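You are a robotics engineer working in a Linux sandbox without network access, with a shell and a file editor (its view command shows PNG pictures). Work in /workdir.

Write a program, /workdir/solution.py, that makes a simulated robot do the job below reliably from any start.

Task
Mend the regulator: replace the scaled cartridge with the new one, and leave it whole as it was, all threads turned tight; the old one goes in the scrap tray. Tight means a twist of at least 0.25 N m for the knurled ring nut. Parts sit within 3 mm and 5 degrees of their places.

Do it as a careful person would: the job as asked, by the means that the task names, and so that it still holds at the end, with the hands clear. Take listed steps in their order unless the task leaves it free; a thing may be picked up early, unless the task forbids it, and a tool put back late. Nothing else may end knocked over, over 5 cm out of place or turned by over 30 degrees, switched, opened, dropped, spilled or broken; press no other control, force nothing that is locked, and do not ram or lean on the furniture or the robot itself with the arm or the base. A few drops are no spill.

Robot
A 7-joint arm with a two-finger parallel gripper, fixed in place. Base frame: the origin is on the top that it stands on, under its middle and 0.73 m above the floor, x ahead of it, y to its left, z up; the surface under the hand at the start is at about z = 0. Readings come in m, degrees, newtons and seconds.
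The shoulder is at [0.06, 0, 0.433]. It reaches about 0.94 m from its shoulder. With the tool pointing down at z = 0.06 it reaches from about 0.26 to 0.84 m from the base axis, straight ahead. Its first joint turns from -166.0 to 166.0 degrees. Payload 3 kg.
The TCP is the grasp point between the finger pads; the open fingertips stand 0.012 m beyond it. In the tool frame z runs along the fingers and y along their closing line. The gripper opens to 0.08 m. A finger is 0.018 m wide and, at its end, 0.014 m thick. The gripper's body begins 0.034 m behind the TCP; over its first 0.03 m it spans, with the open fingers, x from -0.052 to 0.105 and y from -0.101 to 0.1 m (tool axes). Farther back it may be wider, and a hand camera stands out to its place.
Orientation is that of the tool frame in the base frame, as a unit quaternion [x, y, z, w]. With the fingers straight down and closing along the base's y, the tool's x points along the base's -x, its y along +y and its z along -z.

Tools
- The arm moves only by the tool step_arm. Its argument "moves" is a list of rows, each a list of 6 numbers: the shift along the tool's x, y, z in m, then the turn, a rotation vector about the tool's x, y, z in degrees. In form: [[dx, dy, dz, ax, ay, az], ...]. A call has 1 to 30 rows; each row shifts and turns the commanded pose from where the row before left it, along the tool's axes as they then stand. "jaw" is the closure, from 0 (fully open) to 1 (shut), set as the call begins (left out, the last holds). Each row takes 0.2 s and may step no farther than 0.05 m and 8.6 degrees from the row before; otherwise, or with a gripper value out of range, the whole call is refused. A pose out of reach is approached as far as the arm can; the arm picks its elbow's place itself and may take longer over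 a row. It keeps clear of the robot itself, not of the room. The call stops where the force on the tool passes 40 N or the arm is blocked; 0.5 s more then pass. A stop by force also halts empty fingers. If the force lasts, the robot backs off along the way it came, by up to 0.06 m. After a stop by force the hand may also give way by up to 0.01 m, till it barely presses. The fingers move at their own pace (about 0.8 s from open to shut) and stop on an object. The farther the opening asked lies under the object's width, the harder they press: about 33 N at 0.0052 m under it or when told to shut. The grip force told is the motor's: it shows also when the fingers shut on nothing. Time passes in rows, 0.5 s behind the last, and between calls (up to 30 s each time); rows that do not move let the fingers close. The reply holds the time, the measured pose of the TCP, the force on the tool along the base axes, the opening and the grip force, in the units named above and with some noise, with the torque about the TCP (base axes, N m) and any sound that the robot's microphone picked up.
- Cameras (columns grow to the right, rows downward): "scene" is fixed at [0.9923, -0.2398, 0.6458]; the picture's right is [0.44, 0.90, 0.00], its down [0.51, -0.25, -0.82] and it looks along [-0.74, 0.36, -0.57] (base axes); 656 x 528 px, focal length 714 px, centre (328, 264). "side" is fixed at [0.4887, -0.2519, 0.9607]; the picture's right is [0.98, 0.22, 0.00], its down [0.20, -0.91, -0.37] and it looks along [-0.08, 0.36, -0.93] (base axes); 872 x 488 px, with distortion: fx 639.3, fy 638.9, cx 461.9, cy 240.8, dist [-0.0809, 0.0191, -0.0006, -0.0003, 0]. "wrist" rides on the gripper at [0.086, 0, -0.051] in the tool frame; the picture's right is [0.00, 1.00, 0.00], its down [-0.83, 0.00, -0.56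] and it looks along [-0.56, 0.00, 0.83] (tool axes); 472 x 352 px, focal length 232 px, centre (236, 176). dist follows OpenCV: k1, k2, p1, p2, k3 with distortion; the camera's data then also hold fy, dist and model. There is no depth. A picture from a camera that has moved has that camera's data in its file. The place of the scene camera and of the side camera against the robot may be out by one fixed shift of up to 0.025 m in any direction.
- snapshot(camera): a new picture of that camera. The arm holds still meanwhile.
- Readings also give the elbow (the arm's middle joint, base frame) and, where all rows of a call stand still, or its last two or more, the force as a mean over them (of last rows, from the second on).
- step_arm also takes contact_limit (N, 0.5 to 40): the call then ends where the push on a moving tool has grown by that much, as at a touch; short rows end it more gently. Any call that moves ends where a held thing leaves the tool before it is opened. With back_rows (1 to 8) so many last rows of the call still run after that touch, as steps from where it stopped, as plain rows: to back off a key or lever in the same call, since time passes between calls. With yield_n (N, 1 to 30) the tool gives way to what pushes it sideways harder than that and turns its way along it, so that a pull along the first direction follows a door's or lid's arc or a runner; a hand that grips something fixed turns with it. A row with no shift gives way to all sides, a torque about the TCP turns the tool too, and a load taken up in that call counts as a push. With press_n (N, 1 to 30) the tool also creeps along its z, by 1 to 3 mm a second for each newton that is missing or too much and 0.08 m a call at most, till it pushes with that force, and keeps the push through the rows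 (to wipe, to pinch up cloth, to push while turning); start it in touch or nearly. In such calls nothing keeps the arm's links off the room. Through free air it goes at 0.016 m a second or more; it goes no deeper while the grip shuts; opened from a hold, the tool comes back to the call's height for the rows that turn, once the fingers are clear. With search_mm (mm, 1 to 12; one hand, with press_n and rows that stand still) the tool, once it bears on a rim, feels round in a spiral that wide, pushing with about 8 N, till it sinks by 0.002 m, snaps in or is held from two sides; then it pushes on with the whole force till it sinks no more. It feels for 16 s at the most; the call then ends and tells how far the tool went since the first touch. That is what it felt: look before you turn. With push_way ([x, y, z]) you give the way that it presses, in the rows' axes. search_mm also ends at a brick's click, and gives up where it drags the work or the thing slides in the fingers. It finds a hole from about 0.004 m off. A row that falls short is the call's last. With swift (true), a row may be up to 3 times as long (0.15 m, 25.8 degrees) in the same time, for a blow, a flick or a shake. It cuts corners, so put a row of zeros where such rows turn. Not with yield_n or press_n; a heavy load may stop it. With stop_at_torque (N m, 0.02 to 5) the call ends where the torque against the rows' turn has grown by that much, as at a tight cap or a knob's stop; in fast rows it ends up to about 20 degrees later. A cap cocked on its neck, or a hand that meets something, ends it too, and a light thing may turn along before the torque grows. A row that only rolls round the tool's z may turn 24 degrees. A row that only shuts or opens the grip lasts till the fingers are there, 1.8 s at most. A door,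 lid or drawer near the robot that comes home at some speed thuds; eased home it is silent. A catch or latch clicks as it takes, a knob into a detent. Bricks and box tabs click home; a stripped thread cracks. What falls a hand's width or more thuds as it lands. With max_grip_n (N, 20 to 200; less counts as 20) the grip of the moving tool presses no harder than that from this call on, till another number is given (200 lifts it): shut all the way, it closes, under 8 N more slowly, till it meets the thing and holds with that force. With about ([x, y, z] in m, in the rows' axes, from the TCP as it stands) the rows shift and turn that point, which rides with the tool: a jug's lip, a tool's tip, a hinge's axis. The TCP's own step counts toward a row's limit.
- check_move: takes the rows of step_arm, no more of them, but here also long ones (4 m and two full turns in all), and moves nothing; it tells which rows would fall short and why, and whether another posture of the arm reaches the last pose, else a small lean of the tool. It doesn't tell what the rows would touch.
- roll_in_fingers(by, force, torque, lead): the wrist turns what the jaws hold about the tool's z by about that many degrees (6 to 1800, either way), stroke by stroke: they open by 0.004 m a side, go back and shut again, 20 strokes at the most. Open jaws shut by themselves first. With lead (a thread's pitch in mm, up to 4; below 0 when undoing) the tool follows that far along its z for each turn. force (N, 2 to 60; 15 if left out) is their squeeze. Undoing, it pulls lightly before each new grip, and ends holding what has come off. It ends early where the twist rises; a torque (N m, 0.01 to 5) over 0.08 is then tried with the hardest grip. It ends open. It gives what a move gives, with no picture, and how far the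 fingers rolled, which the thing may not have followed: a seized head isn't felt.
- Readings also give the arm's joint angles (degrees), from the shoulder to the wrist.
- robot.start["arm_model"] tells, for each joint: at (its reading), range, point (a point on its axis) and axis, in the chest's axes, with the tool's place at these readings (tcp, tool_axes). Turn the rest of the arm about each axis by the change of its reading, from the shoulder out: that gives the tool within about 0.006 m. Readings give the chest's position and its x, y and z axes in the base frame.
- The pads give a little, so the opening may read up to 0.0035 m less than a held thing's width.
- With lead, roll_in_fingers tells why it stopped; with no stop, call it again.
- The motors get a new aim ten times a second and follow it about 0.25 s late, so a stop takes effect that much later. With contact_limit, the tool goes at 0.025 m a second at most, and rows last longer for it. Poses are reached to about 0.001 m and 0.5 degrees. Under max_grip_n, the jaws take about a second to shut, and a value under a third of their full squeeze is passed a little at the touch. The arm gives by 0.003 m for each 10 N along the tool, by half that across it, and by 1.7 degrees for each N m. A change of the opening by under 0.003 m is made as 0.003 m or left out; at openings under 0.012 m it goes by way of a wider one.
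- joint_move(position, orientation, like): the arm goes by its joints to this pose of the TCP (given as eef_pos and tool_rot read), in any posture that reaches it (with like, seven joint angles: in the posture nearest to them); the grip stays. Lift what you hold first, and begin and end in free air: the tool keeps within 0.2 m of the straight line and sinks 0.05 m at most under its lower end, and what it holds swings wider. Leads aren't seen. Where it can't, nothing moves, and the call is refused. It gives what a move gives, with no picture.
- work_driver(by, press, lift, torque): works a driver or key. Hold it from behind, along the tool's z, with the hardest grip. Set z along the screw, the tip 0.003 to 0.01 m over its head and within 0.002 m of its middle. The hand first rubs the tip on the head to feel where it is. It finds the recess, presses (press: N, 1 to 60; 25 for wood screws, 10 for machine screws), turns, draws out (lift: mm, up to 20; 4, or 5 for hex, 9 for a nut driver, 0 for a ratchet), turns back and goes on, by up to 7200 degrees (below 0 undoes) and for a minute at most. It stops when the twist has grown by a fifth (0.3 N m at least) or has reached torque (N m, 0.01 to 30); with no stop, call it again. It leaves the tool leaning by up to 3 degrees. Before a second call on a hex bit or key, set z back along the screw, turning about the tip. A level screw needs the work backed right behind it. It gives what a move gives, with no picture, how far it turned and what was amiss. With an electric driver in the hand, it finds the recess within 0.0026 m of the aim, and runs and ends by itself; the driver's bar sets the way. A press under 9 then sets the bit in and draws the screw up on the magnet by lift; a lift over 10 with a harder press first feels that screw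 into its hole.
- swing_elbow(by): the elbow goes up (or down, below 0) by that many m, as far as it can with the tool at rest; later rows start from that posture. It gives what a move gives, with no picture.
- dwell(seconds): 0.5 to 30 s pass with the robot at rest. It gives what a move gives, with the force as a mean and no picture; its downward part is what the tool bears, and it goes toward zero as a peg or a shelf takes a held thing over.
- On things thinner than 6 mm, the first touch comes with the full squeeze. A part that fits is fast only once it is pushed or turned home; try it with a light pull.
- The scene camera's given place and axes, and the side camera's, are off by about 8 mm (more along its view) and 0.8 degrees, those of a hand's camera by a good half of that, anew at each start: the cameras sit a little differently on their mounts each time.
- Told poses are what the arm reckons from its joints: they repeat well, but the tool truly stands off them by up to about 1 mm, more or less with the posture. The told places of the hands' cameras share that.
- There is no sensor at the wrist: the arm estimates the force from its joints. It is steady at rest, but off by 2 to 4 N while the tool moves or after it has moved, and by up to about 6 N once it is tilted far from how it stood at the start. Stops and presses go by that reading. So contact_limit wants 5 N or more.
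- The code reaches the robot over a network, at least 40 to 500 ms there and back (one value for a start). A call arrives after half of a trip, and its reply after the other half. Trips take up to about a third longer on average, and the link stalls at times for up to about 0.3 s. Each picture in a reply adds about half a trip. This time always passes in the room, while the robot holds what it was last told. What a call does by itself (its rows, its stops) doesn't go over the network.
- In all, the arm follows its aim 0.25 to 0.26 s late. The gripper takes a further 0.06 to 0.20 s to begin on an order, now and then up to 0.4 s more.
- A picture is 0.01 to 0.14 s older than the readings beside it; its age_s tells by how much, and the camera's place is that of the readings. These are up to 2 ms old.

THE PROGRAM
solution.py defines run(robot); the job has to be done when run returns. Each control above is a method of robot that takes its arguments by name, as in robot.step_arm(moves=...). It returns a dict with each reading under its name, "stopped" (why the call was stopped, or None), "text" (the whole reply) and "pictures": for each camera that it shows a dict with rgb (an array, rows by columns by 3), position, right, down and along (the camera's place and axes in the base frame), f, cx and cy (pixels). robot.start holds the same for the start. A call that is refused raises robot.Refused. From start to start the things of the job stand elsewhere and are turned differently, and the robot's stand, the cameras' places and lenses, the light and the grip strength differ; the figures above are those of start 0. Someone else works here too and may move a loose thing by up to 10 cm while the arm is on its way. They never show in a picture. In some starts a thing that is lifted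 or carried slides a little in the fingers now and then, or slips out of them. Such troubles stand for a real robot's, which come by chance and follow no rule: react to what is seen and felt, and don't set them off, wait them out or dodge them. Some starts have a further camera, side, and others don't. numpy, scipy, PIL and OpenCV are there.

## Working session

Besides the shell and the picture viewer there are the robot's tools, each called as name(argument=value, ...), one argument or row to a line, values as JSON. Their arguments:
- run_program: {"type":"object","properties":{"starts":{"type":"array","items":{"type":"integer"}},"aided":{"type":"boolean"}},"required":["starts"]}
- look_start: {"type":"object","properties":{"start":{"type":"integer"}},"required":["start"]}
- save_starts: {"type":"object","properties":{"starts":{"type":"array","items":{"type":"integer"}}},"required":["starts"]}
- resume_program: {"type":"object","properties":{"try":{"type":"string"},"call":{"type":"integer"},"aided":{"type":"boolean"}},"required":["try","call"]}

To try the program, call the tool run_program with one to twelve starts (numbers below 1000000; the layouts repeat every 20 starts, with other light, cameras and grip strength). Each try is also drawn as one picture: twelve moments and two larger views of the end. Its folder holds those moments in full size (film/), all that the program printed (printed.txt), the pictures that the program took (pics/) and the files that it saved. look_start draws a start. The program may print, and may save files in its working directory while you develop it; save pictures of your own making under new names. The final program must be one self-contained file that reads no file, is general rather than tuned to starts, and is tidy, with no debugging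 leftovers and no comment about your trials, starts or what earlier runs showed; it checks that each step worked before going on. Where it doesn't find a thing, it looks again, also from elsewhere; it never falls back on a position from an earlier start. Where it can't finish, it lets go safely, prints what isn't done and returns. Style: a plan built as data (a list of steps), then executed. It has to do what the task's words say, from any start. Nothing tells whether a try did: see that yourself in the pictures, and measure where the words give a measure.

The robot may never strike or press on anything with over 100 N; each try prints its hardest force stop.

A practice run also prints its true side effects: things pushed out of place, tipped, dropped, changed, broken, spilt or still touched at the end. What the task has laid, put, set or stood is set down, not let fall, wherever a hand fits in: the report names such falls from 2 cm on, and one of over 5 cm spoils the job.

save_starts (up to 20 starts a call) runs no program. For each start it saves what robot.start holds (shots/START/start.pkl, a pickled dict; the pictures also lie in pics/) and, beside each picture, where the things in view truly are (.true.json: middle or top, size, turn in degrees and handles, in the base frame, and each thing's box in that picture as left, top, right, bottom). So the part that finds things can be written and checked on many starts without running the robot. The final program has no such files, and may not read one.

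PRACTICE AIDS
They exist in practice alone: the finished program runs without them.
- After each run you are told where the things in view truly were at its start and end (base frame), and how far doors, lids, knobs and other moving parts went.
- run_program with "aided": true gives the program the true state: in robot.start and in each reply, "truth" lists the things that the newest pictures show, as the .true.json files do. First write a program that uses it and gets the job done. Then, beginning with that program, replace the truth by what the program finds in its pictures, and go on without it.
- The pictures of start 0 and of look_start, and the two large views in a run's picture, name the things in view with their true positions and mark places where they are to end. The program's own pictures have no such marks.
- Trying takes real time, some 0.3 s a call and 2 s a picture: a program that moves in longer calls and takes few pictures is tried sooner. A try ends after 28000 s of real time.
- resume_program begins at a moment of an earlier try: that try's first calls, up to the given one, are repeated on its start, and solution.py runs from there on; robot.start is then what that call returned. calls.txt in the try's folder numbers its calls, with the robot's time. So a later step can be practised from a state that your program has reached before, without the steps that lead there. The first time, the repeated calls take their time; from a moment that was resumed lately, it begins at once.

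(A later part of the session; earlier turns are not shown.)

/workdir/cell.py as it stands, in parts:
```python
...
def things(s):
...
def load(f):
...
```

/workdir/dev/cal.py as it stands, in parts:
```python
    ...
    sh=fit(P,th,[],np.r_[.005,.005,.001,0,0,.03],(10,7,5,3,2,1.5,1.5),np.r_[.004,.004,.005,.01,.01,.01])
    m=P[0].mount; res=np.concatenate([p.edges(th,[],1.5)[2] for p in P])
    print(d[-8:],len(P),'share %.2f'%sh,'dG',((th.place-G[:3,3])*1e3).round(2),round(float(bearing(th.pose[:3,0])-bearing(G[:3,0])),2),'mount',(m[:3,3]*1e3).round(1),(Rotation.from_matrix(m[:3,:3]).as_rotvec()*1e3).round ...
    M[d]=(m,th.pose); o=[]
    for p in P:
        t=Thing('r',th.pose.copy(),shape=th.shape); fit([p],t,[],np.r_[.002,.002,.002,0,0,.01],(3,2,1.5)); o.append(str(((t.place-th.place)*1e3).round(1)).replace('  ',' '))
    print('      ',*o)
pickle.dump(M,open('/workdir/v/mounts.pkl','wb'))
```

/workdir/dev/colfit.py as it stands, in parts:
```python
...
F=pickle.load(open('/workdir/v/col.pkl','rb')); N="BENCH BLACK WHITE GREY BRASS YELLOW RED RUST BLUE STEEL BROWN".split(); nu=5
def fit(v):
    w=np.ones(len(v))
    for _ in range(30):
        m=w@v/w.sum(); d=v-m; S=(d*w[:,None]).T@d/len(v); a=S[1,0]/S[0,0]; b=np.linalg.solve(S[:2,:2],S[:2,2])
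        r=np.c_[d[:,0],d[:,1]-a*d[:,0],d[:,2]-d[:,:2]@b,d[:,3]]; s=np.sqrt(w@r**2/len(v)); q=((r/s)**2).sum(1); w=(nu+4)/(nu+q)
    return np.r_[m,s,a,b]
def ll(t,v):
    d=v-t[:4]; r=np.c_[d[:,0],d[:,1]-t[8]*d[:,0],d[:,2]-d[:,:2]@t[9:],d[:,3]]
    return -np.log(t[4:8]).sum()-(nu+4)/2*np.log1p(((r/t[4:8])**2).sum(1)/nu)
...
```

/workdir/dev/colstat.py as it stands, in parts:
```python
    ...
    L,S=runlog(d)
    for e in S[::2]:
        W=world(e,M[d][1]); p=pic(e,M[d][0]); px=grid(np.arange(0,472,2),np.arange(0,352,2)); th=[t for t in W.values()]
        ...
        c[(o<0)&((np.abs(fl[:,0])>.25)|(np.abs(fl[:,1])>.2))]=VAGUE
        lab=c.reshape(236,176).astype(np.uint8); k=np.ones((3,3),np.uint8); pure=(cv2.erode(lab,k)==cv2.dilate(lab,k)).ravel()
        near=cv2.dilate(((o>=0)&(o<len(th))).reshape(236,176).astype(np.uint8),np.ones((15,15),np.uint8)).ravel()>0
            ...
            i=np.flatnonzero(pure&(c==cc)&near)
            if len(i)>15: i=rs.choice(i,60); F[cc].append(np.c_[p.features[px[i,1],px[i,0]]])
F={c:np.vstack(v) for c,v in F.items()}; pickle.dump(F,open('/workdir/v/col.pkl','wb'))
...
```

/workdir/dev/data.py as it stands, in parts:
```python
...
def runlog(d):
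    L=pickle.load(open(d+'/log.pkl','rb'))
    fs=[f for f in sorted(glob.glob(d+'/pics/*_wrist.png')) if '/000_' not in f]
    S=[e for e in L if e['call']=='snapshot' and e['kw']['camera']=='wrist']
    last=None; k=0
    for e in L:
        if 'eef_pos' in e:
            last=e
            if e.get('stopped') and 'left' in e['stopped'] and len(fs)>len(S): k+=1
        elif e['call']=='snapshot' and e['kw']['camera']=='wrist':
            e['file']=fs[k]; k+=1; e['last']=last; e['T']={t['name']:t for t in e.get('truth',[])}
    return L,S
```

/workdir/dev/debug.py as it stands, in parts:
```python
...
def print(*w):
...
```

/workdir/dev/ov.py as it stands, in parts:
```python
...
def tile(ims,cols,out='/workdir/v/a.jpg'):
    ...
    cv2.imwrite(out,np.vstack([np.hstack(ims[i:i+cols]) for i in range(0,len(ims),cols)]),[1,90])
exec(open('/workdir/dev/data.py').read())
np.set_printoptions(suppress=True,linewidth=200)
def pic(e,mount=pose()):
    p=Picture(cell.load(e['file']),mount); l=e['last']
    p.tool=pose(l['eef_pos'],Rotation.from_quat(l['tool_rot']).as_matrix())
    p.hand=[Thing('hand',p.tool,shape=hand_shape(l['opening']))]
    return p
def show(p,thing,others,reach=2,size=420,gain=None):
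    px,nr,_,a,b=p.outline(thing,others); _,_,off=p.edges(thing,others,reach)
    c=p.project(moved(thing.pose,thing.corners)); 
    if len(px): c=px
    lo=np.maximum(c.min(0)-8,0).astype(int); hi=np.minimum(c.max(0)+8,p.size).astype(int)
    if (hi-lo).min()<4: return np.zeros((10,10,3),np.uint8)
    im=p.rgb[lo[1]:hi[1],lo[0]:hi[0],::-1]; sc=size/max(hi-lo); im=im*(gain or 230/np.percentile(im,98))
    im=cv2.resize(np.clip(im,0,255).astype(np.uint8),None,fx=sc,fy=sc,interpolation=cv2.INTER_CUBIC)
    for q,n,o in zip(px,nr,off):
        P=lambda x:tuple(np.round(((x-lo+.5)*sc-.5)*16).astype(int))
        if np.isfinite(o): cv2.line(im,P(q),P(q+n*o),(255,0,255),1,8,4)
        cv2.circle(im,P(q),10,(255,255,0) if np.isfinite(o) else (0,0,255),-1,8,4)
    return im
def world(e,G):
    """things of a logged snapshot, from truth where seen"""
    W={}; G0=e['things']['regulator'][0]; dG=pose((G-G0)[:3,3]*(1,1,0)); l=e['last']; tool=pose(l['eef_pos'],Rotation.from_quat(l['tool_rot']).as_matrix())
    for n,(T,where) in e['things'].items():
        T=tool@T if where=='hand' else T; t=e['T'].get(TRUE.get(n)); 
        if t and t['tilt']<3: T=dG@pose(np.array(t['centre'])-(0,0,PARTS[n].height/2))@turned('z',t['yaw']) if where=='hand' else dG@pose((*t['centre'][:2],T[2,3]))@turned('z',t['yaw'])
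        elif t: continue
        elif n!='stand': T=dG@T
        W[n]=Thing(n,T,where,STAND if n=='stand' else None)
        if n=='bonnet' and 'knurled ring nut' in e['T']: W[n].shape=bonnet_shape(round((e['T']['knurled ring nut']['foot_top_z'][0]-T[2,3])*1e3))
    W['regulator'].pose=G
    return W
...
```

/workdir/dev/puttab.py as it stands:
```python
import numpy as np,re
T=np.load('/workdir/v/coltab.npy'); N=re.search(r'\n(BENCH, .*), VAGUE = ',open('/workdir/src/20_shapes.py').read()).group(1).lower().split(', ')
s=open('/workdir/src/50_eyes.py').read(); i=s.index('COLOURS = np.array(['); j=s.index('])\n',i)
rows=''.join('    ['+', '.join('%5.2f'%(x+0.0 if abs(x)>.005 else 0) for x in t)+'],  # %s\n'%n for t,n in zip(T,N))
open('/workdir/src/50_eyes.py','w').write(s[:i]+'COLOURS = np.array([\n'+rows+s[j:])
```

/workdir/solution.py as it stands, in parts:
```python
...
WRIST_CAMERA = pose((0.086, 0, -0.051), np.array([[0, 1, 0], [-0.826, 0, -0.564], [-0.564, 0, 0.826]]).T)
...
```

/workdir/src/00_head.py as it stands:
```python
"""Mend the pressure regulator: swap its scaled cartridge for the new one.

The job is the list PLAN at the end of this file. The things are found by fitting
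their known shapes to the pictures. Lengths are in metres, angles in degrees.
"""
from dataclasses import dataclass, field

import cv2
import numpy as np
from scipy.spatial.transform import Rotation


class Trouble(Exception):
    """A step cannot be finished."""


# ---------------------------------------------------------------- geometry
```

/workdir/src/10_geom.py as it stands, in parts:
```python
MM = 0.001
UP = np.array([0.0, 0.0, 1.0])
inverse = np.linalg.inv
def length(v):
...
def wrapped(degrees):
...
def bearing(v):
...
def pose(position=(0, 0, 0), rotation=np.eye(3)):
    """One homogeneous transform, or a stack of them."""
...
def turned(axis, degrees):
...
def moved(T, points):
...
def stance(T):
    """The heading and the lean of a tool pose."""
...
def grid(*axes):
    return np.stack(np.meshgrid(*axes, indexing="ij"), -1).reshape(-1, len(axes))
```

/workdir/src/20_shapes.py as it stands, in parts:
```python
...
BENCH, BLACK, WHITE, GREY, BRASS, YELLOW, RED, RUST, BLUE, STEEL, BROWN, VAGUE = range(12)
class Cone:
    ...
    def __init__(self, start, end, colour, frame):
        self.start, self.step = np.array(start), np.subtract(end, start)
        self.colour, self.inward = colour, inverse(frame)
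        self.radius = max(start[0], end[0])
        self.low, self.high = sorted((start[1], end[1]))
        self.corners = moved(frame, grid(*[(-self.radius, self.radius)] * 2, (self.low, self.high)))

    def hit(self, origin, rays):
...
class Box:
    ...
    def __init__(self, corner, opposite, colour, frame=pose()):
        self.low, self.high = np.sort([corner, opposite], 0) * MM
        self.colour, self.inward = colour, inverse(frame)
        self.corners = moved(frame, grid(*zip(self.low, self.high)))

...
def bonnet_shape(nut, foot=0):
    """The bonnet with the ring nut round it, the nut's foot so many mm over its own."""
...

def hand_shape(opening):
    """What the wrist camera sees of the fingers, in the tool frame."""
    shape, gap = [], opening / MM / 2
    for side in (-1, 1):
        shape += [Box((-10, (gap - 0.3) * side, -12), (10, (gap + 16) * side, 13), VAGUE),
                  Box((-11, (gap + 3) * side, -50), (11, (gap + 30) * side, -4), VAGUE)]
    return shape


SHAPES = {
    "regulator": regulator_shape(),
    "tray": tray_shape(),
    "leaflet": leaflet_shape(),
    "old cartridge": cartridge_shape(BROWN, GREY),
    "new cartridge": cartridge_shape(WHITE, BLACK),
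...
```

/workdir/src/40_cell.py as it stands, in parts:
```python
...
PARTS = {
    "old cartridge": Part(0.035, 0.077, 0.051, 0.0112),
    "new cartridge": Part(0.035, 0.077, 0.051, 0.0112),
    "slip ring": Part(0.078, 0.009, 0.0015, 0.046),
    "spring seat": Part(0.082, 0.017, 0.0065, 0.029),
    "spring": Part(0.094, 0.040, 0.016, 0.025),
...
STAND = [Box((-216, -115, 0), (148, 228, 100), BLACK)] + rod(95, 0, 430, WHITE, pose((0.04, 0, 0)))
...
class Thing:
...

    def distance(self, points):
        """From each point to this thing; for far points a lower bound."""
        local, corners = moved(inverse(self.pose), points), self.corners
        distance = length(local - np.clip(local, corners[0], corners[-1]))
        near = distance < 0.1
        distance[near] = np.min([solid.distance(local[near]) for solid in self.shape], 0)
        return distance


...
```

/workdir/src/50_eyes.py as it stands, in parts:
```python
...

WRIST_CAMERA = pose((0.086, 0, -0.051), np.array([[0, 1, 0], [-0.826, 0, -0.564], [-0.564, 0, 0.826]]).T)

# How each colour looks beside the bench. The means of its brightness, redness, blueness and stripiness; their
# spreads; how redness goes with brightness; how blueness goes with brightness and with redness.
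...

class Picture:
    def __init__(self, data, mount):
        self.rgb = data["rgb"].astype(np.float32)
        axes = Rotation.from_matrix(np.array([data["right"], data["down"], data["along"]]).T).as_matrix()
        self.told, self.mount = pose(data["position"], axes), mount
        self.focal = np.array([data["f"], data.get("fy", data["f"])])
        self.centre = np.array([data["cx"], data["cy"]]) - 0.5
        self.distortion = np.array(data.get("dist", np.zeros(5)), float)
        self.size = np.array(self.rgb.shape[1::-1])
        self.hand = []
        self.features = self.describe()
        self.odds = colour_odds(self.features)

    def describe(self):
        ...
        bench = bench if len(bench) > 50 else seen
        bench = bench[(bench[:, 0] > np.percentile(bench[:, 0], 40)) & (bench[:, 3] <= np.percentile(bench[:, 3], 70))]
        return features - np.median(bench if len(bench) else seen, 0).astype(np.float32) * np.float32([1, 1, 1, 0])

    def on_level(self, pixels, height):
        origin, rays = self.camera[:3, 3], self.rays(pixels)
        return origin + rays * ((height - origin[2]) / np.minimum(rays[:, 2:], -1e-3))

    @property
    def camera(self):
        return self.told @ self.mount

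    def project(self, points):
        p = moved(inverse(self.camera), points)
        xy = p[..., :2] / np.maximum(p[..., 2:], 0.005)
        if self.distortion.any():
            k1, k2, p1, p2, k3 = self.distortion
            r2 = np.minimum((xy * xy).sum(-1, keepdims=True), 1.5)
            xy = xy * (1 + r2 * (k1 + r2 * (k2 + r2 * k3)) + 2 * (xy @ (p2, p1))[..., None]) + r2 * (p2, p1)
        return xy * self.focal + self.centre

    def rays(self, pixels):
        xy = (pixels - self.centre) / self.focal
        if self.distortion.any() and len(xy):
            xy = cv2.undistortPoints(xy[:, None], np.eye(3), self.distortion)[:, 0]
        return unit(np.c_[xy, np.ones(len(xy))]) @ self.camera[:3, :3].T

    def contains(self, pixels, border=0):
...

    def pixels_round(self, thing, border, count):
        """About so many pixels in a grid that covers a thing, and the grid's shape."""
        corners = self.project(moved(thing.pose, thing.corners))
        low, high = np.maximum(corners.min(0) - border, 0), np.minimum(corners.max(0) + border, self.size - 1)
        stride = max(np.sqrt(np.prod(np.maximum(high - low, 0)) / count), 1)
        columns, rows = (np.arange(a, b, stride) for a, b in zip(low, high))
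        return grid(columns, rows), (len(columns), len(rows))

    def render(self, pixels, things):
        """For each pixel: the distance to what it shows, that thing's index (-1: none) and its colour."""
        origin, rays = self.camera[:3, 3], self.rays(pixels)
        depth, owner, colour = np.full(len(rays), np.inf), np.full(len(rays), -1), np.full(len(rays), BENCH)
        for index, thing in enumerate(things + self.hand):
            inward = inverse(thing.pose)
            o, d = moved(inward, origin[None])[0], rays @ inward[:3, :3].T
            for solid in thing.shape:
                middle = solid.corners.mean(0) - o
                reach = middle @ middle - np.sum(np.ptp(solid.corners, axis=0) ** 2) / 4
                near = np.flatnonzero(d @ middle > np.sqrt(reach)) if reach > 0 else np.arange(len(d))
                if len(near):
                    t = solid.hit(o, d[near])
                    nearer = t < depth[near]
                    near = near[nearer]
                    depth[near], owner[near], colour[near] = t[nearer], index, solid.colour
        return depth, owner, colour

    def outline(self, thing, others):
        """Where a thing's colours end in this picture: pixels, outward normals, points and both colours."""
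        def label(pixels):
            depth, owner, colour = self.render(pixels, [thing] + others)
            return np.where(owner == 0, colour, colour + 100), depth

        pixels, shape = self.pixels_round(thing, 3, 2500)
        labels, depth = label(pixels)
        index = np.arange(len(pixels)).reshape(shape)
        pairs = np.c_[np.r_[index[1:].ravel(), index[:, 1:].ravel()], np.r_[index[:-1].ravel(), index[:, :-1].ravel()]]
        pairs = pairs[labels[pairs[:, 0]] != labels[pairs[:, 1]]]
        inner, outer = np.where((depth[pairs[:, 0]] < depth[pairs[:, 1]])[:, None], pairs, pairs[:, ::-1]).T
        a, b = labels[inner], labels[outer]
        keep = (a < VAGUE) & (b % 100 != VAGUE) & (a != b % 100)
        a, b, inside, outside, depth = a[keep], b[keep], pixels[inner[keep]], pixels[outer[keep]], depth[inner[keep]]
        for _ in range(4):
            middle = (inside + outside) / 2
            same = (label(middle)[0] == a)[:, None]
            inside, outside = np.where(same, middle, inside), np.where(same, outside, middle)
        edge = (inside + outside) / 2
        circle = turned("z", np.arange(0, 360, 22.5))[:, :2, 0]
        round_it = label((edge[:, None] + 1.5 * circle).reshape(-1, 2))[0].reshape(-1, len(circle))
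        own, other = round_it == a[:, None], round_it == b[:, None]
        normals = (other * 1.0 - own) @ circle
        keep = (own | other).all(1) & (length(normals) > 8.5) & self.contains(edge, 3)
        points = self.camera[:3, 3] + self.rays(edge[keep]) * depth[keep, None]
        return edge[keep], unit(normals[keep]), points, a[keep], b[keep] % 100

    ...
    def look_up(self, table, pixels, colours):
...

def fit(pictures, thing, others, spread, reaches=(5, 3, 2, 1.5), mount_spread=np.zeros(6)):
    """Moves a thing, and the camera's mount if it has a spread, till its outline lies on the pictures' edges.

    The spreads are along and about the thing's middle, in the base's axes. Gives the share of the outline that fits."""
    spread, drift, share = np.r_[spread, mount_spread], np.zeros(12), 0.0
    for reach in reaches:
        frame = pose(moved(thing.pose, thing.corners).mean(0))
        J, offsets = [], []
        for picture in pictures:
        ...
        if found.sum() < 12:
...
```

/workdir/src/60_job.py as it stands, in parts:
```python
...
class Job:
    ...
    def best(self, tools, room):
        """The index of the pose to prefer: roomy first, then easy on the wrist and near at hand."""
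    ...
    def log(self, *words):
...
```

```bash
cd /workdir && cat > /tmp/t3.py <<'E'
exec(open('/workdir/dev/ov.py').read())
for d in ('runs/022_start3','runs/022_start10','runs/022_start2'):
    L,S=runlog(d); R=[];A=[]
    for e in S:
        j=json.load(open(e['file'][:-4]+'.json')); l=e['last']; T=pose(l['eef_pos'],Rotation.from_quat(l['tool_rot']).as_matrix())
        C=pose(j['position'],Rotation.from_matrix(np.array([j['right'],j['down'],j['along']]).T).as_matrix()); T2=C@inverse(WRIST_CAMERA)
        R.append(np.r_[(T2-T)[:3,3]*1e3,Rotation.from_matrix(T2[:3,:3]@T[:3,:3].T).as_rotvec()*1e3,T[:3,3]*100,stance(T)]); A.append((e['aim']-T)[:3,3]*1e3)
    R=np.array(R);A=np.array(A); print(d,R.mean(0)[:6].round(2),R.std(0)[:6].round(2),[round(np.corrcoef(R[:,k],A[:,k])[0,1],2) for k in range(3)])
    S=[e for e in S if e['step'][0]=='survey']
    for mode in (0,1):
        P=[pic(e) for e in S]
        if mode:
            for p in P: p.told=p.tool@WRIST_CAMERA
        G=S[0]['things']['regulator'][0]
        th=Thing('regulator',G.copy(),shape=SHAPES['regulator']+bonnet_shape(-23,87))
        sh=fit(P,th,[],np.r_[.005,.005,.001,0,0,.03],(10,7,5,3,2,1.5,1.5),np.r_[.004,.004,.005,.01,.01,.01]); o=[]
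        for p in P:
            t=Thing('r',th.pose.copy(),shape=th.shape); fit([p],t,[],np.r_[.002,.002,0,0,0,.01],(3,2,1.5)); o.append((t.place-th.place)*1e3)
        print('  mode',mode,round(sh,3),((th.place-G[:3,3])*1e3).round(2),np.std(o[1:],0).round(2))
print(R[:24].round(1))
E
OMP_NUM_THREADS=1 python3 /tmp/t3.py
```

```text
runs/022_start3 [ 0.94 -0.52 -0.99 -1.85 -0.06 -0.63] [0.28 0.22 0.19 0.94 1.45 0.88] [np.float64(0.24), np.float64(0.34), np.float64(0.25)]
  mode 0 0.951 [ 1.18 -0.3   0.22] [0.11 0.24 0.  ]
  mode 1 0.949 [0.36 0.07 0.46] [0.11 0.1  0.  ]
runs/022_start10 [ 0.64 -0.29 -0.8   0.64 -1.4   0.15] [0.23 0.23 0.22 1.18 1.39 1.55] [np.float64(0.14), np.float64(0.29), np.float64(0.44)]
  mode 0 0.914 [1.7  0.08 0.05] [0.21 0.14 0.  ]
  mode 1 0.908 [0.41 0.18 0.67] [0.17 0.17 0.  ]
runs/022_start2 [ 0.99 -0.32 -0.95 -1.4  -1.67 -0.53] [0.34 0.28 0.24 1.38 1.55 0.9 ] [np.float64(0.21), np.float64(0.29), np.float64(0.22)]
  mode 0 0.942 [ 0.85 -0.45  0.14] [0.12 0.14 0.  ]
  mode 1 0.931 [-0.24 -0.18  0.23] [0.14 0.28 0.  ]
[[  0.4   0.1  -0.8  -1.6   0.9   0.2  43.1   6.5  37.5  -8.8  14.9]
 [  0.8  -0.6  -0.8  -3.8  -1.8  -2.   48.    1.   19.7  66.3  -0. ]
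 [  1.3  -0.2  -1.1  -1.   -3.8  -1.2  53.5   4.   18.  156.1  -0.1]
 [  0.4   0.   -0.5  -0.5   0.1  -1.   47.1   9.5  19.7 -53.6  -0.2]
 [  0.4   0.1  -0.2  -0.5   1.9  -1.2  56.8   4.4  18.8  -8.7  45.1]
 [  0.2  -0.8  -0.3  -1.8  -1.1  -3.5  56.5   8.1  18.9  21.6  45.1]
 [  0.4  -0.7  -1.   -1.8   2.2  -1.8  49.7   5.4  18.7  21.5  14.9]
 [  1.2  -0.6  -1.2  -3.    0.7  -1.1  50.    5.5  19.9  60.1   0. ]
 [  1.   -0.4  -0.8  -0.6  -1.2  -1.5  50.    5.5  13.9  59.7   0.3]
 [  1.1  -0.7  -0.3  -0.6  -1.3  -1.2  49.9   5.5  24.   59.7   0.3]
 [  0.8  -0.7  -0.8  -2.8  -0.1  -0.7  50.   -6.4  10.2  44.6   0.2]
 [  0.7  -0.8  -1.1  -2.7  -0.5   0.1  50.   -6.4  10.2  44.5   0.2]
 [  0.8  -0.8  -0.8  -2.4  -0.8   0.2  49.9   5.5  19.3  60.   -0.1]
 [  0.8  -0.4  -0.9  -1.3  -1.6  -0.3  50.    5.5  14.3  60.    0.1]
 [  1.   -0.3  -1.1  -1.2  -1.7  -0.2  50.    5.5  19.3  60.    0.1]
 [  0.6  -0.   -0.5   1.5  -1.4   0.6  60.   17.5   6.4 -75.   -0.1]
 [  0.9  -0.3  -0.9   1.3  -1.   -2.   60.   17.5   6.5 -74.9  -0.1]
 [  1.    0.1  -0.6  -0.1  -1.4  -0.7  50.1   5.5  17.2 -90.2  -0.2]
 [  1.1   0.1  -0.8   2.1  -2.4  -0.9  50.    5.6  12.2 -89.7   0.1]
 [  0.9  -0.2  -1.   -0.1  -2.   -1.1  50.    5.5  17.2 -89.7   0.2]
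 [  0.5  -0.1  -0.7   0.7   0.7  -0.5  60.   -6.4   7.9 -44.8  -0.1]
 [  0.6  -0.4  -0.9   1.    0.9  -0.4  59.9  -6.4   7.9 -44.8   0.4]
 [  0.1  -0.8  -0.8   0.5  -2.8  -0.1  50.    5.5  15.  -30.    0.2]
 [  0.6   0.1  -1.    1.1  -0.6   0.3  50.    5.4  10.1 -30.    0.1]]
```

```bash
cd /workdir
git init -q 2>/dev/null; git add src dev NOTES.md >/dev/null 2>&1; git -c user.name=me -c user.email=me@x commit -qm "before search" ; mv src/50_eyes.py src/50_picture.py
python3 - <<'E'
s=open('/workdir/src/50_picture.py').read()
s=s.replace('''WRIST_CAMERA = pose((0.086, 0, -0.051), np.array([[0, 1, 0], [-0.826, 0, -0.564], [-0.564, 0, 0.826]]).T)

''','')
s=s.replace('''class Picture:
    def __init__(self, data, mount):
        self.rgb = data["rgb"].astype(np.float32)
        axes = Rotation.from_matrix(np.array([data["right"], data["down"], data["along"]]).T).as_matrix()
        self.told, self.mount = pose(data["position"], axes), mount
''','''def camera_pose(data):
    axes = np.array([data["right"], data["down"], data["along"]]).T
    return pose(data["position"], Rotation.from_matrix(axes).as_matrix())


class Picture:
    """A picture of the wrist camera, which sits on the tool as mount says."""

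    def __init__(self, data, tool, opening, mount):
        self.rgb = data["rgb"].astype(np.float32)
        self.tool, self.mount = tool, mount
        self.hand = Thing("hand", tool, shape=hand_shape(opening))
''')
s=s.replace('''        self.hand = []
''','')
s=s.replace("return self.told @ self.mount","return self.tool @ self.mount")
s=s.replace("enumerate(things + self.hand)","enumerate(things)")
s=s.replace("self.render(pixels, [thing] + others)","self.render(pixels, [thing, self.hand] + others)")
s=s.replace('''def fit(pictures, thing, others, spread, reaches=(5, 3, 2, 1.5), mount_spread=np.zeros(6)):''','''def fit(pictures, thing, others, spread, reaches=(5, 3, 2, 1.5), axes=np.eye(3), mount_spread=np.zeros(6)):''')
s=s.replace("The spreads are along and about the thing's middle, in the base's axes.","The spreads are along and about the axes through the thing's middle.")
s=s.replace("frame = pose(moved(thing.pose, thing.corners).mean(0))","frame = pose(thing.middle, axes)")
s=s.replace('''        corners = self.project(moved(thing.pose, thing.corners))
''','''        corners = self.project(moved(thing.pose, thing.corners))
''')
open('/workdir/src/50_picture.py','w').write(s)
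s=open('/workdir/src/40_cell.py').read()
s=s.replace('''    def distance(self, points):
        """From each point to this thing''','''    @property
    def core(self):
        """A point in the thing's bulk, in its own frame."""
        return min(self.corners[:, 2].mean(), 0.04) * UP

    @property
    def middle(self):
        return moved(self.pose, [self.core])[0]

    def distance(self, points):
        """From each point to this thing''')
open('/workdir/src/40_cell.py','w').write(s)
E
cat > src/52_search.py <<'E'
# ---------------------------------------------------------------- searching


class Evidence:
    """How much better each colour explains each pixel of a picture than the known things and the bench do."""

    def __init__(self, picture, known, on_bench):
        self.picture = picture
        pixels = grid(*(np.arange(0.5, n, 2) for n in picture.size[::-1]))[:, ::-1]
        depth, owner, colour = picture.render(pixels, known + [picture.hand])
        colour[(owner < 0) & ~on_bench(picture.on_level(pixels, 0))] = VAGUE
        self.depth, colour = (cv2.resize(np.float32(a).reshape((picture.size[::-1] + 1) // 2), picture.size.tolist(),
                                         interpolation=cv2.INTER_NEAREST) for a in (depth, colour))
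        explained = picture.odds[..., VAGUE] - 0.5
        for index in np.unique(colour).astype(int):
            near = cv2.dilate(np.uint8(colour == index), np.ones((3, 3), np.uint8)) > 0
            odds = picture.odds[near]
            explained[near] = np.maximum(explained[near], odds.max(1) if index == VAGUE else odds[:, index])
        self.gain = np.maximum(picture.odds - explained[..., None], -3)

    def in_sight(self, points):
        """The points' pixels, and whether nothing known hides them."""
        pixels = self.picture.project(points)
        depth = self.picture.look_up(self.depth[..., None], pixels, 0)
        return pixels, self.picture.contains(pixels) & (length(points - self.picture.camera[:3, 3]) < depth + 0.004)

    def glimpse(self, thing, points):
        """How much of the thing's colours shows round each point."""
        picture, radius = self.picture, min(thing.corners[-1, 0], 0.04)
        pixels, seen = self.in_sight(points)
        half = picture.focal * radius / length(points - picture.camera[:3, 3])[:, None]
        (left, top), (right, bottom) = (np.clip(pixels + k * half, 0, picture.size).astype(int).T for k in (-1, 1))
        total = 0
        for colour in {solid.colour for solid in thing.shape} - {VAGUE}:
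            sums = cv2.integral(np.maximum(self.gain[..., colour] - 0.5, 0))
            box = sums[bottom, right] - sums[top, right] - sums[bottom, left] + sums[top, left]
            total = total + np.sqrt(np.maximum(box, 0) / (4 * half.prod(1)))
        return total * seen

    def match(self, thing, shifts=np.zeros((1, 3))):
        """For each shift of a thing: its gain summed over its area, the area in sight, and its whole area."""
        picture = self.picture
        pixels, shape = picture.pixels_round(thing, 0, 700, clipped=False)
        depth, owner, colour = picture.render(pixels, [thing])
        on = owner == 0
        points = picture.camera[:3, 3] + picture.rays(pixels[on]) * depth[on, None]
        cell = np.ptp(pixels, axis=0) / np.maximum(np.array(shape) - 1, 1) if len(pixels) else np.zeros(2)
        area = np.prod(cell / picture.focal) * depth[on] ** 2
        pixels, seen = self.in_sight(points + shifts[:, None])
        gain = picture.look_up(self.gain, pixels, colour[on])
        area = area * (colour[on] != VAGUE)
        return np.array([(gain * seen) @ area, seen @ area, np.full(len(shifts), area.sum())])


def match(evidence, thing, shifts=np.zeros((1, 3))):
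    return sum(e.match(thing, shifts) for e in evidence)


def hints(evidence, thing, points, count):
    """The few points round which a thing's colours show best."""
    merit, found = sum(e.glimpse(thing, points) for e in evidence), []
    while len(found) < count and merit.max() > 0:
        found.append(points[merit.argmax()])
        merit[length(points - found[-1]) < 2 * min(thing.corners[-1, 0], 0.04)] = 0
    return found


def guesses(evidence, thing, poses, shifts, count):
    """The few poses, each with its best shift, that match best."""
    found = []
    for T in poses:
        guess = Thing(thing.name, T, shape=thing.shape)
        gain = match(evidence, guess, shifts)[0]
        guess.pose = pose(shifts[gain.argmax()]) @ T
        found.append((gain.max(), guess))
    return [guess for _, guess in sorted(found, key=lambda entry: -entry[0])[:count]]
E
python3 - <<'E'
s=open('/workdir/src/50_picture.py').read()
s=s.replace('''    def pixels_round(self, thing, border, count):
        """About so many pixels in a grid that covers a thing, and the grid's shape."""
        corners = self.project(moved(thing.pose, thing.corners))
        low, high = np.maximum(corners.min(0) - border, 0), np.minimum(corners.max(0) + border, self.size - 1)
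''','''    def pixels_round(self, thing, border, count, clipped=True):
        """About so many pixels in a grid that covers a thing, and the grid's shape."""
        corners, beyond = self.project(moved(thing.pose, thing.corners)), 0 if clipped else 100
        low, high = np.maximum(corners.min(0) - border, -beyond), np.minimum(corners.max(0) + border, self.size - 1 + beyond)
''')
open('/workdir/src/50_picture.py','w').write(s)
s=open('/workdir/dev/ov.py').read()
i=s.index('def pic(e'); j=s.index('def show(')
s=s[:i]+'''WRIST_CAMERA = pose((0.086, 0, -0.051), np.array([[0, 1, 0], [-0.826, 0, -0.564], [-0.564, 0, 0.826]]).T); WRIST_CAMERA[:3,:3]=Rotation.from_matrix(WRIST_CAMERA[:3,:3]).as_matrix()
def mkpic(data,l,mount=WRIST_CAMERA):
    return Picture(data,pose(l['eef_pos'],(camera_pose(data)@inverse(WRIST_CAMERA))[:3,:3]),l['opening'],mount)
def pic(e,mount=WRIST_CAMERA): return mkpic(cell.load(e['file']),e['last'],mount)
def leaf_pose(t): return pose(np.array(t['centre'])*(1,1,0))@turned('z',t['yaw'])@pose((.101,-.0775,0))
'''+s[j:]
s=s.replace("        elif n!='stand': T=dG@T\n","        elif n!='stand': T=dG@T\n        if n=='leaflet' and 'truth' in e and 'OLD' in e: T=T@pose((.101,-.0775,0))\n")
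open('/workdir/dev/ov.py','w').write(s)
s=open('/workdir/dev/data.py').read()
s=s.replace("e['T']={t['name']:t for t in e.get('truth',[])}","e['T']={t['name']:t for t in e.get('truth',[])}\n            if '/021_' in d or '/022_' in d: e['OLD']=1")
open('/workdir/dev/data.py','w').write(s)
s=open('/workdir/dev/cal.py').read()
s=s.replace("1.5,1.5),np.r_","1.5,1.5),mount_spread=np.r_").replace("m=P[0].mount;","m=inverse(WRIST_CAMERA)@P[0].mount;").replace("M[d]=(m,","M[d]=(P[0].mount,").replace("    print('      ',*o)\n","")
open('/workdir/dev/cal.py','w').write(s)
E
OMP_NUM_THREADS=1 python3 dev/cal.py '02[12]*'
```

```text
1_start0 7 share 0.92 dG [ 0.37 -0.05  0.44] 0.12 mount [-1.5 -0.1 -4.1] [10.5  2.5  5.9] res -0.02 0.29
2_start1 7 share 0.94 dG [-0.73 -0.89 -0.32] 0.0 mount [ 2.5 -0.8 -1.3] [ 0.8 -1.4  3.4] res 0.03 0.23
_start10 7 share 0.91 dG [0.81 0.29 0.49] -0.08 mount [-3.8 -0.3  9.3] [6.9 1.9 0.4] res 0.05 0.27
2_start2 7 share 0.94 dG [-0.09 -0.22  0.22] 0.04 mount [-4.6  0.3 11.5] [  0.3 -14.4   4.4] res 0.06 0.28
2_start3 7 share 0.95 dG [0.24 0.1  0.29] 0.1 mount [-2.7 -1.9 -3.7] [ 6.  -1.1  8. ] res 0.07 0.25
2_start4 7 share 0.92 dG [ 0.35 -0.5   0.84] -0.12 mount [ 4.3  2.  -3.2] [-2.5  2.2  1.8] res -0.01 0.26
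2_start5 5 share 0.93 dG [ 0.04 -0.24  0.66] -0.01 mount [-4.3  0.7  9.4] [-5.8  3.  -4.4] res 0.02 0.22
2_start6 7 share 0.93 dG [-0.91  1.25  0.02] -0.27 mount [2.7 0.7 1. ] [-5.6 -2.2  5. ] res 0.03 0.22
2_start7 7 share 0.92 dG [ 0.   -0.15  0.35] -0.1 mount [ 1.  -3.5 -1.5] [-1.1  1.3  3.4] res -0.03 0.29
2_start8 7 share 0.94 dG [0.08 0.38 0.13] 0.19 mount [ 1.3 -3.   5.1] [-1.1  6.7 -0.2] res 0.07 0.23
2_start9 7 share 0.94 dG [0.29 0.47 0.03] 0.01 mount [-0.5 -0.3 -3.5] [0.7 5.  2.2] res 0.10 0.31bash: git: command not found
```

```bash
cd /workdir && mkdir -p bak && cp -r src bak/src1 && python3 - <<'E'
import re
s=open('src/20_shapes.py').read()
s=s.replace('''        self.corners = moved(frame, grid(*[(-self.radius, self.radius)] * 2, (self.low, self.high)))
''','''        self.points = moved(frame, np.vstack([CIRCLE * r + z * UP for r, z in (start, end)]))
''')
s=s.replace("self.corners = moved(frame, grid(*zip(self.low, self.high)))","self.points = moved(frame, grid(*zip(self.low, self.high)))")
open('src/20_shapes.py','w').write(s)
s=open('src/10_geom.py').read()
s=s.replace('''.reshape(-1, len(axes))

''','''.reshape(-1, len(axes))


CIRCLE = turned("z", np.arange(0, 360, 22.5))[:, :3, 0]

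''')
open('src/10_geom.py','w').write(s)
s=open('src/40_cell.py').read()
s=s.replace('''    @property
    def corners(self):
        corners = np.vstack([solid.corners for solid in self.shape])
        return grid(*zip(corners.min(0), corners.max(0)))
''','''    @property
    def points(self):
        return np.vstack([solid.points for solid in self.shape])

    @property
    def corners(self):
        return grid(*zip(self.points.min(0), self.points.max(0)))

    @property
    def bottom(self):
        return moved(self.pose, self.points)[:, 2].min()
''')
open('src/40_cell.py','w').write(s)
s=open('src/50_picture.py').read()
s=s.replace('''                middle = solid.corners.mean(0) - o
                reach = middle @ middle - np.sum(np.ptp(solid.corners, axis=0) ** 2) / 4
''','''                middle = solid.points.mean(0) - o
                reach = middle @ middle - length(solid.points - o - middle).max() ** 2
''')
s=s.replace('''        circle = turned("z", np.arange(0, 360, 22.5))[:, :2, 0]
''','''        circle = CIRCLE[:, :2]
''')
s=s.replace("self.project(moved(thing.pose, thing.corners)), 0 if","self.project(moved(thing.pose, thing.points)), 0 if")
s=s.replace('''self.hand = Thing("hand", tool, shape=hand_shape(opening))''','''self.hand = [Thing("fingers", tool, shape=finger_shape(opening))]''')
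s=s.replace("[thing, self.hand] + others","[thing] + others + self.hand")
open('src/50_picture.py','w').write(s)
s=open('src/52_search.py').read()
s=s.replace("known + [picture.hand]","known + picture.hand")
s=s.replace('''def guesses(evidence, thing, poses, shifts, count):
    """The few poses, each with its best shift, that match best."""
    found = []
    for T in poses:
        guess = Thing(thing.name, T, shape=thing.shape)
        gain = match(evidence, guess, shifts)[0]
        guess.pose = pose(shifts[gain.argmax()]) @ T
        found.append((gain.max(), guess))
    return [guess for _, guess in sorted(found, key=lambda entry: -entry[0])[:count]]
''','''def guesses(evidence, thing, middles, attitudes, shifts, count):
    """Tries a thing in each attitude round each of the middles, never sunk into the bench. Gives the best few."""
    found = []
    for middle in middles:
        for attitude in attitudes:
            guess = replace(thing, pose=pose(middle) @ attitude @ pose(-thing.core))
            tried = shifts + np.maximum(-guess.bottom - shifts[:, 2:] - MM, 0) * UP
            gain = match(evidence, guess, tried)[0]
            guess.pose = pose(tried[gain.argmax()]) @ guess.pose
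            found.append((gain.max(), guess))
    return [guess for _, guess in sorted(found, key=lambda entry: -entry[0])[:count]]


def shifts_within(reach, step, level=True):
    steps = np.arange(-reach, reach + step / 2, step)
    return grid(steps, steps, [0.0] if level else steps)


def attitudes_of(step):
    """A round part standing, upside down and tilted every way, about so many degrees apart."""
    tilts = np.arange(0, 181, step)
    counts = np.maximum(np.round(360 / step * np.sin(np.radians(tilts))), 1)
    return [turned("z", 360 * k / count) @ turned("y", angle) for angle, count in zip(tilts, counts) for k in range(int(count))]


def search(evidence, thing, known, points):
    """The pose round one of the points in which a thing best explains the pictures, or None."""
    pictures, middles = [e.picture for e in evidence], hints(evidence, thing, points, 4)
    if thing.name in PARTS:
        rough = guesses(evidence, thing, middles, attitudes_of(60), shifts_within(0.012, 0.006, False), 1)
        found = guesses(evidence, thing, [guess.middle for guess in rough], attitudes_of(22.5),
                        shifts_within(0.006, 0.003, False), 8)
        spread = (0.003, 0.003, 0.003, 0.15, 0.15, 0.15)
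    else:
        found = guesses(evidence, thing, middles, turned("z", np.arange(0, 360, 10)), shifts_within(0.024, 0.006), 2)
        spread = (0.005, 0.005, 0, 0, 0, 0.1)
    best, most = None, 0
    for guess in found:
        share = fit(pictures, guess, known, spread)
        gain, seen, whole = match(evidence, guess)[:, 0]
        guess.stats = np.round([share, gain / max(seen, 1e-9), seen / max(whole, 1e-9)], 2)
        if gain * (1 + share) > most:
            best, most = guess, gain * (1 + share)
    return best
''')
open('src/52_search.py','w').write(s)
s=open('src/00_head.py').read()
s=s.replace("dataclass, field","dataclass, field, replace")
open('src/00_head.py','w').write(s)
s=open('src/20_shapes.py').read()
s=s.replace("def hand_shape","def finger_shape")
open('src/20_shapes.py','w').write(s)
E
cat > /tmp/t4.py <<'E'
exec(open('/workdir/dev/ov.py').read())
import time
ims=[]
for s in range(20):
    d=pickle.load(open(f'/workdir/shots/{s}/start.pkl','rb')); b=cell.things(s)['regulator bonnet']; t0=time.time()
    p=mkpic(d['pictures']['wrist'],d); known=[Thing('stand',pose(),shape=STAND)]
    ev=[Evidence(p,known,lambda x:length(x)<1.0)]; t1=time.time()
    th=Thing('regulator',pose(),shape=SHAPES['regulator']+bonnet_shape(-23,87))
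    pts=grid(np.arange(-.4,.8,.01),np.arange(-.8,.8,.01),[.04]); pts=pts[(length(pts)>.22)&(length(pts)<.8)]
    g=search(ev,th,known,pts)
    print(s,'%.1f %.1f'%(t1-t0,time.time()-t1),*( (g.stats,((g.place-b['centre'])[:2]*1e3).round(),round(wrapped(bearing(g.pose[:3,0])-b['yaw']))) if g else ()),p.project(np.array([b['centre']]))[0].round())
E
OMP_NUM_THREADS=1 python3 /tmp/t4.py
```

```text
0 0.1 1.7 [0.9  1.57 1.  ] [9. 0.] 0 [ 90. 142.]
1 0.1 1.7 [0.36 0.35 1.  ] [18. 14.] -180 [198. 129.]
2 0.1 1.7 [0.51 1.   1.  ] [-10.   8.] 1 [151. 149.]
3 0.1 1.7 [0.94 1.6  1.  ] [6. 2.] 1 [248. 107.]
4 0.1 1.6 [0.38 0.94 0.82] [ 10. -14.] 0 [ 2. 51.]
5 0.1 1.6 [126. -40.]
6 0.1 1.7 [0.88 2.03 0.6 ] [-2. -1.] 0 [296.  29.]
7 0.1 1.7 [0.83 1.81 1.  ] [ 4. -2.] 0 [300. 146.]
8 0.0 1.6 [0.76 2.   1.  ] [ 2. -4.] 0 [258. 122.]
9 0.1 1.6 [0.96 1.52 1.  ] [2. 0.] 0 [211. 135.]
10 0.1 1.5 [0.15 0.87 0.91] [ 415. -293.] -103 [250. 229.]
11 0.1 1.6 [0.49 1.17 1.  ] [14. -3.] 0 [334. 140.]
12 0.1 1.6 [0.53 1.04 1.  ] [-5. 10.] 0 [180.  72.]
13 0.1 1.6 [0.71 1.46 0.85] [-0. -4.] 0 [102.  88.]
14 0.0 1.5 [ 321. -346.]
15 0.1 1.5 [0.19 0.03 0.39] [29. -4.] 165 [352. -41.]
16 0.1 1.6 [0.55 1.25 1.  ] [-2.  0.] 0 [133.  52.]
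17 0.1 1.6 [182. -48.]
18 0.1 1.7 [0.88 1.95 0.98] [ 2. -1.] 0 [382.  82.]
19 0.1 1.5 [0.9  1.94 1.  ] [ 4. -0.] 0 [203. 238.]
```

```bash
cd /workdir && cat > /tmp/t4.py <<'E'
exec(open('/workdir/dev/ov.py').read())
ims=[]
for s in (1,10,4,11):
    d=pickle.load(open(f'/workdir/shots/{s}/start.pkl','rb'))
    p=mkpic(d['pictures']['wrist'],d); known=[Thing('stand',pose(),shape=STAND)]
    ev=Evidence(p,known,lambda x:length(x)<1.0)
    ims.append(p.rgb[...,::-1].astype(np.uint8))
    pal=np.array([(120,200,220),(0,0,0),(255,255,255),(90,120,120),(0,130,180),(0,230,255),(0,0,255),(60,60,150),(255,0,0),(0,180,0),(255,0,255)],np.uint8)
    ims.append(pal[p.odds[...,:VAGUE].argmax(-1)])
tile(ims,4)
E
OMP_NUM_THREADS=1 python3 /tmp/t4.py
```

```text
(no output)
```

View /workdir/v/a.jpg

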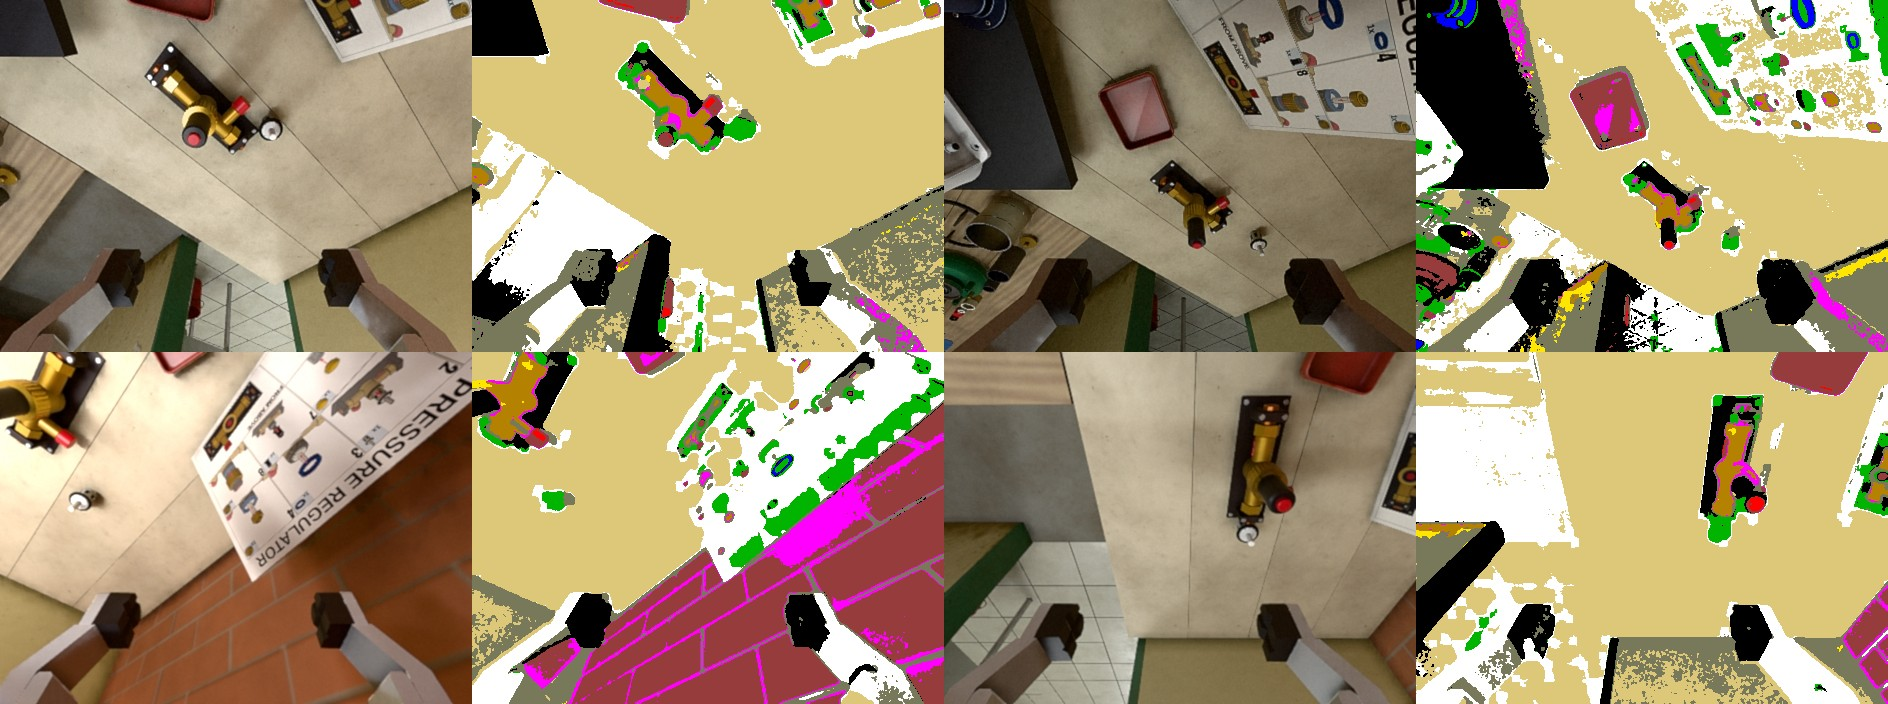

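```bash
cd /workdir && python3 - <<'E'
s=open('src/50_picture.py').read()
i=s.index('# How each colour looks'); j=s.index('def camera_pose')
s=s[:i]+'''# How each colour looks beside the bench. The means of its brightness, redness and blueness; their spreads;
# how redness goes with brightness; how blueness goes with brightness and with redness.
COLOURS = np.array([
])
ROUGHNESS = {BENCH: (-2.8, 0.3), STEEL: (-0.9, 0.5)}  # means and spreads; other colours may be smooth or rough


def colour_odds(features):
    """The log likelihood of each colour at each pixel; the last, VAGUE, stands for any of them."""
    odds = []
    for colour, row in enumerate(COLOURS.astype(np.float32)):
        light, red, blue = np.moveaxis(features[..., :3] - row[:3], -1, 0)
        misses = (light, red - row[6] * light, blue - row[7] * light - row[8] * red)
        square = sum((miss / spread) ** 2 for miss, spread in zip(misses, row[3:6]))
        mean, spread = ROUGHNESS.get(colour, (-1.9, 0.9))
        rough = (1 + ((features[..., 3] - mean) / spread) ** 2 / 5) ** -3 / spread
        odds.append((1 + square / 5) ** -4 / row[3:6].prod() * rough)
    anything = np.mean(odds, 0) + 0.02
    return np.log(np.dstack([0.95 * p + 0.05 * anything for p in odds] + [anything]))


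'''+s[j:]
open('src/50_picture.py','w').write(s)
s=open('dev/colfit.py').read()
s=s.replace("d=v-m; S=","d=v-m; S=").replace(",d[:,3]]","]").replace("(nu+4)","(nu+3)").replace("def fit(v):\n","def fit(v):\n    v=v[:,:3]\n").replace("d=v-t[:4]","d=v[:,:3]-t[:3]").replace("t[8]","t[6]").replace("t[9:]","t[7:]").replace("t[4:8]","t[3:6]")
open('dev/colfit.py','w').write(s)
s=open('dev/puttab.py').read().replace('50_eyes','50_picture'); open('dev/puttab.py','w').write(s)
s=open('dev/colstat.py').read()
s=s.replace("for e in S[::2]:","for e in S[:7]+S[7::3]:").replace("k=np.ones((3,3),np.uint8); pure","k=np.ones((2,2) if e['step'][0]=='survey' else (3,3),np.uint8); pure").replace("if len(i)>15","if len(i)>6")
open('dev/colstat.py','w').write(s)
E
python3 dev/colfit.py >/dev/null && python3 dev/puttab.py && OMP_NUM_THREADS=1 python3 dev/colstat.py && python3 dev/colfit.py && python3 dev/puttab.py
```

```text
BENCH 14460 [-0.23  0.01 -0.02 -2.86] [0.34 0.04 0.04 0.14] [0.47 0.09 0.17 0.3 ]
BLACK 14400 [-1.66  0.16  0.02 -2.15] [0.58 0.17 0.19 0.6 ] [0.59 0.16 0.24 0.58]
WHITE 10080 [-0.3  -0.01  0.09 -2.18] [0.46 0.06 0.06 0.69] [0.52 0.1  0.15 0.64]
GREY 1980 [-1.06  0.14 -0.14 -2.12] [0.58 0.13 0.25 0.57] [0.53 0.17 0.29 0.5 ]
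BRASS 13620 [-0.66  0.25 -1.07 -2.44] [0.39 0.1  0.27 0.53] [0.44 0.13 0.36 0.51]
YELLOW 5340 [-0.2   0.17 -1.31 -2.83] [0.31 0.05 0.27 0.14] [0.34 0.07 0.39 0.21]
RED 12540 [-0.86  1.39  0.21 -2.64] [0.35 0.26 0.26 0.32] [0.38 0.37 0.3  0.35]
RUST 9060 [-0.98  0.86 -0.27 -2.53] [0.27 0.18 0.25 0.45] [0.32 0.25 0.22 0.46]
BLUE 6060 [-1.51 -0.63  0.78 -2.03] [0.6  0.38 0.1  0.6 ] [0.59 0.36 0.23 0.59]
STEEL 5580 [-0.66  0.02  0.03 -0.76] [0.55 0.1  0.12 0.64] [0.52 0.12 0.16 0.72]
BROWN 3120 [-0.94  0.34 -0.78 -2.28] [0.48 0.11 0.28 0.48] [0.44 0.13 0.32 0.45]
BENCH   [-0.19  0.02 -0.03  0.27  0.03  0.03 -0.13  0.03 -1.23] [73  4  3  9  0  0  0  0  0  4  3] vs bench 0.0
BLACK   [-1.61  0.17 -0.03  0.52  0.09  0.17 -0.2  -0.08 -0.97] [ 0 77  3  9  0  0  0  0  0  5  1] vs bench 0.95
WHITE   [-0.23 -0.01  0.07  0.34  0.04  0.04 -0.14  0.06 -0.93] [ 3  6 61 10  0  0  0  0  0 15  0] vs bench 0.87
GREY    [-0.98  0.14 -0.14  0.43  0.1   0.11 -0.17 -0.2  -1.79] [ 6 18  7 42  0  0  0  0  6 14  3] vs bench 0.86
BRASS   [-0.62  0.26 -1.04  0.34  0.06  0.21 -0.19  0.05 -1.94] [ 1  1  1  2 71  6  0  0  0  0 12] vs bench 0.94
YELLOW  [-0.21  0.17 -1.25  0.26  0.04  0.22 -0.13 -0.13 -4.14] [ 0  1  0  1 15 79  0  0  0  0  0] vs bench 0.98
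RED     [-0.86  1.36  0.22  0.32  0.25  0.18 -0.3   0.51  0.62] [ 0  0  1  0  0  0 82 12  0  1  0] vs bench 0.96
RUST    [-0.98  0.85 -0.29  0.25  0.16  0.15 -0.37  0.48  0.08] [ 0  1  1  0  0  0  2 90  0  1  1] vs bench 0.96
BLUE    [-1.53 -0.66  0.75  0.48  0.28  0.08  0.14 -0.16 -0.24] [ 0  2  2  3  0  0  0  0 87  3  0] vs bench 0.94
STEEL   [-0.58  0.03  0.02  0.42  0.06  0.06 -0.17 -0.02 -1.2 ] [ 8 12 27 19  0  0  0  0  0 31  0] vs bench 0.85
BROWN   [-0.91  0.35 -0.79  0.36  0.07  0.16 -0.18 -0.08 -2.17] [ 0  5  3  4  6  0  0  0  0  0 78] vs bench 0.94
```

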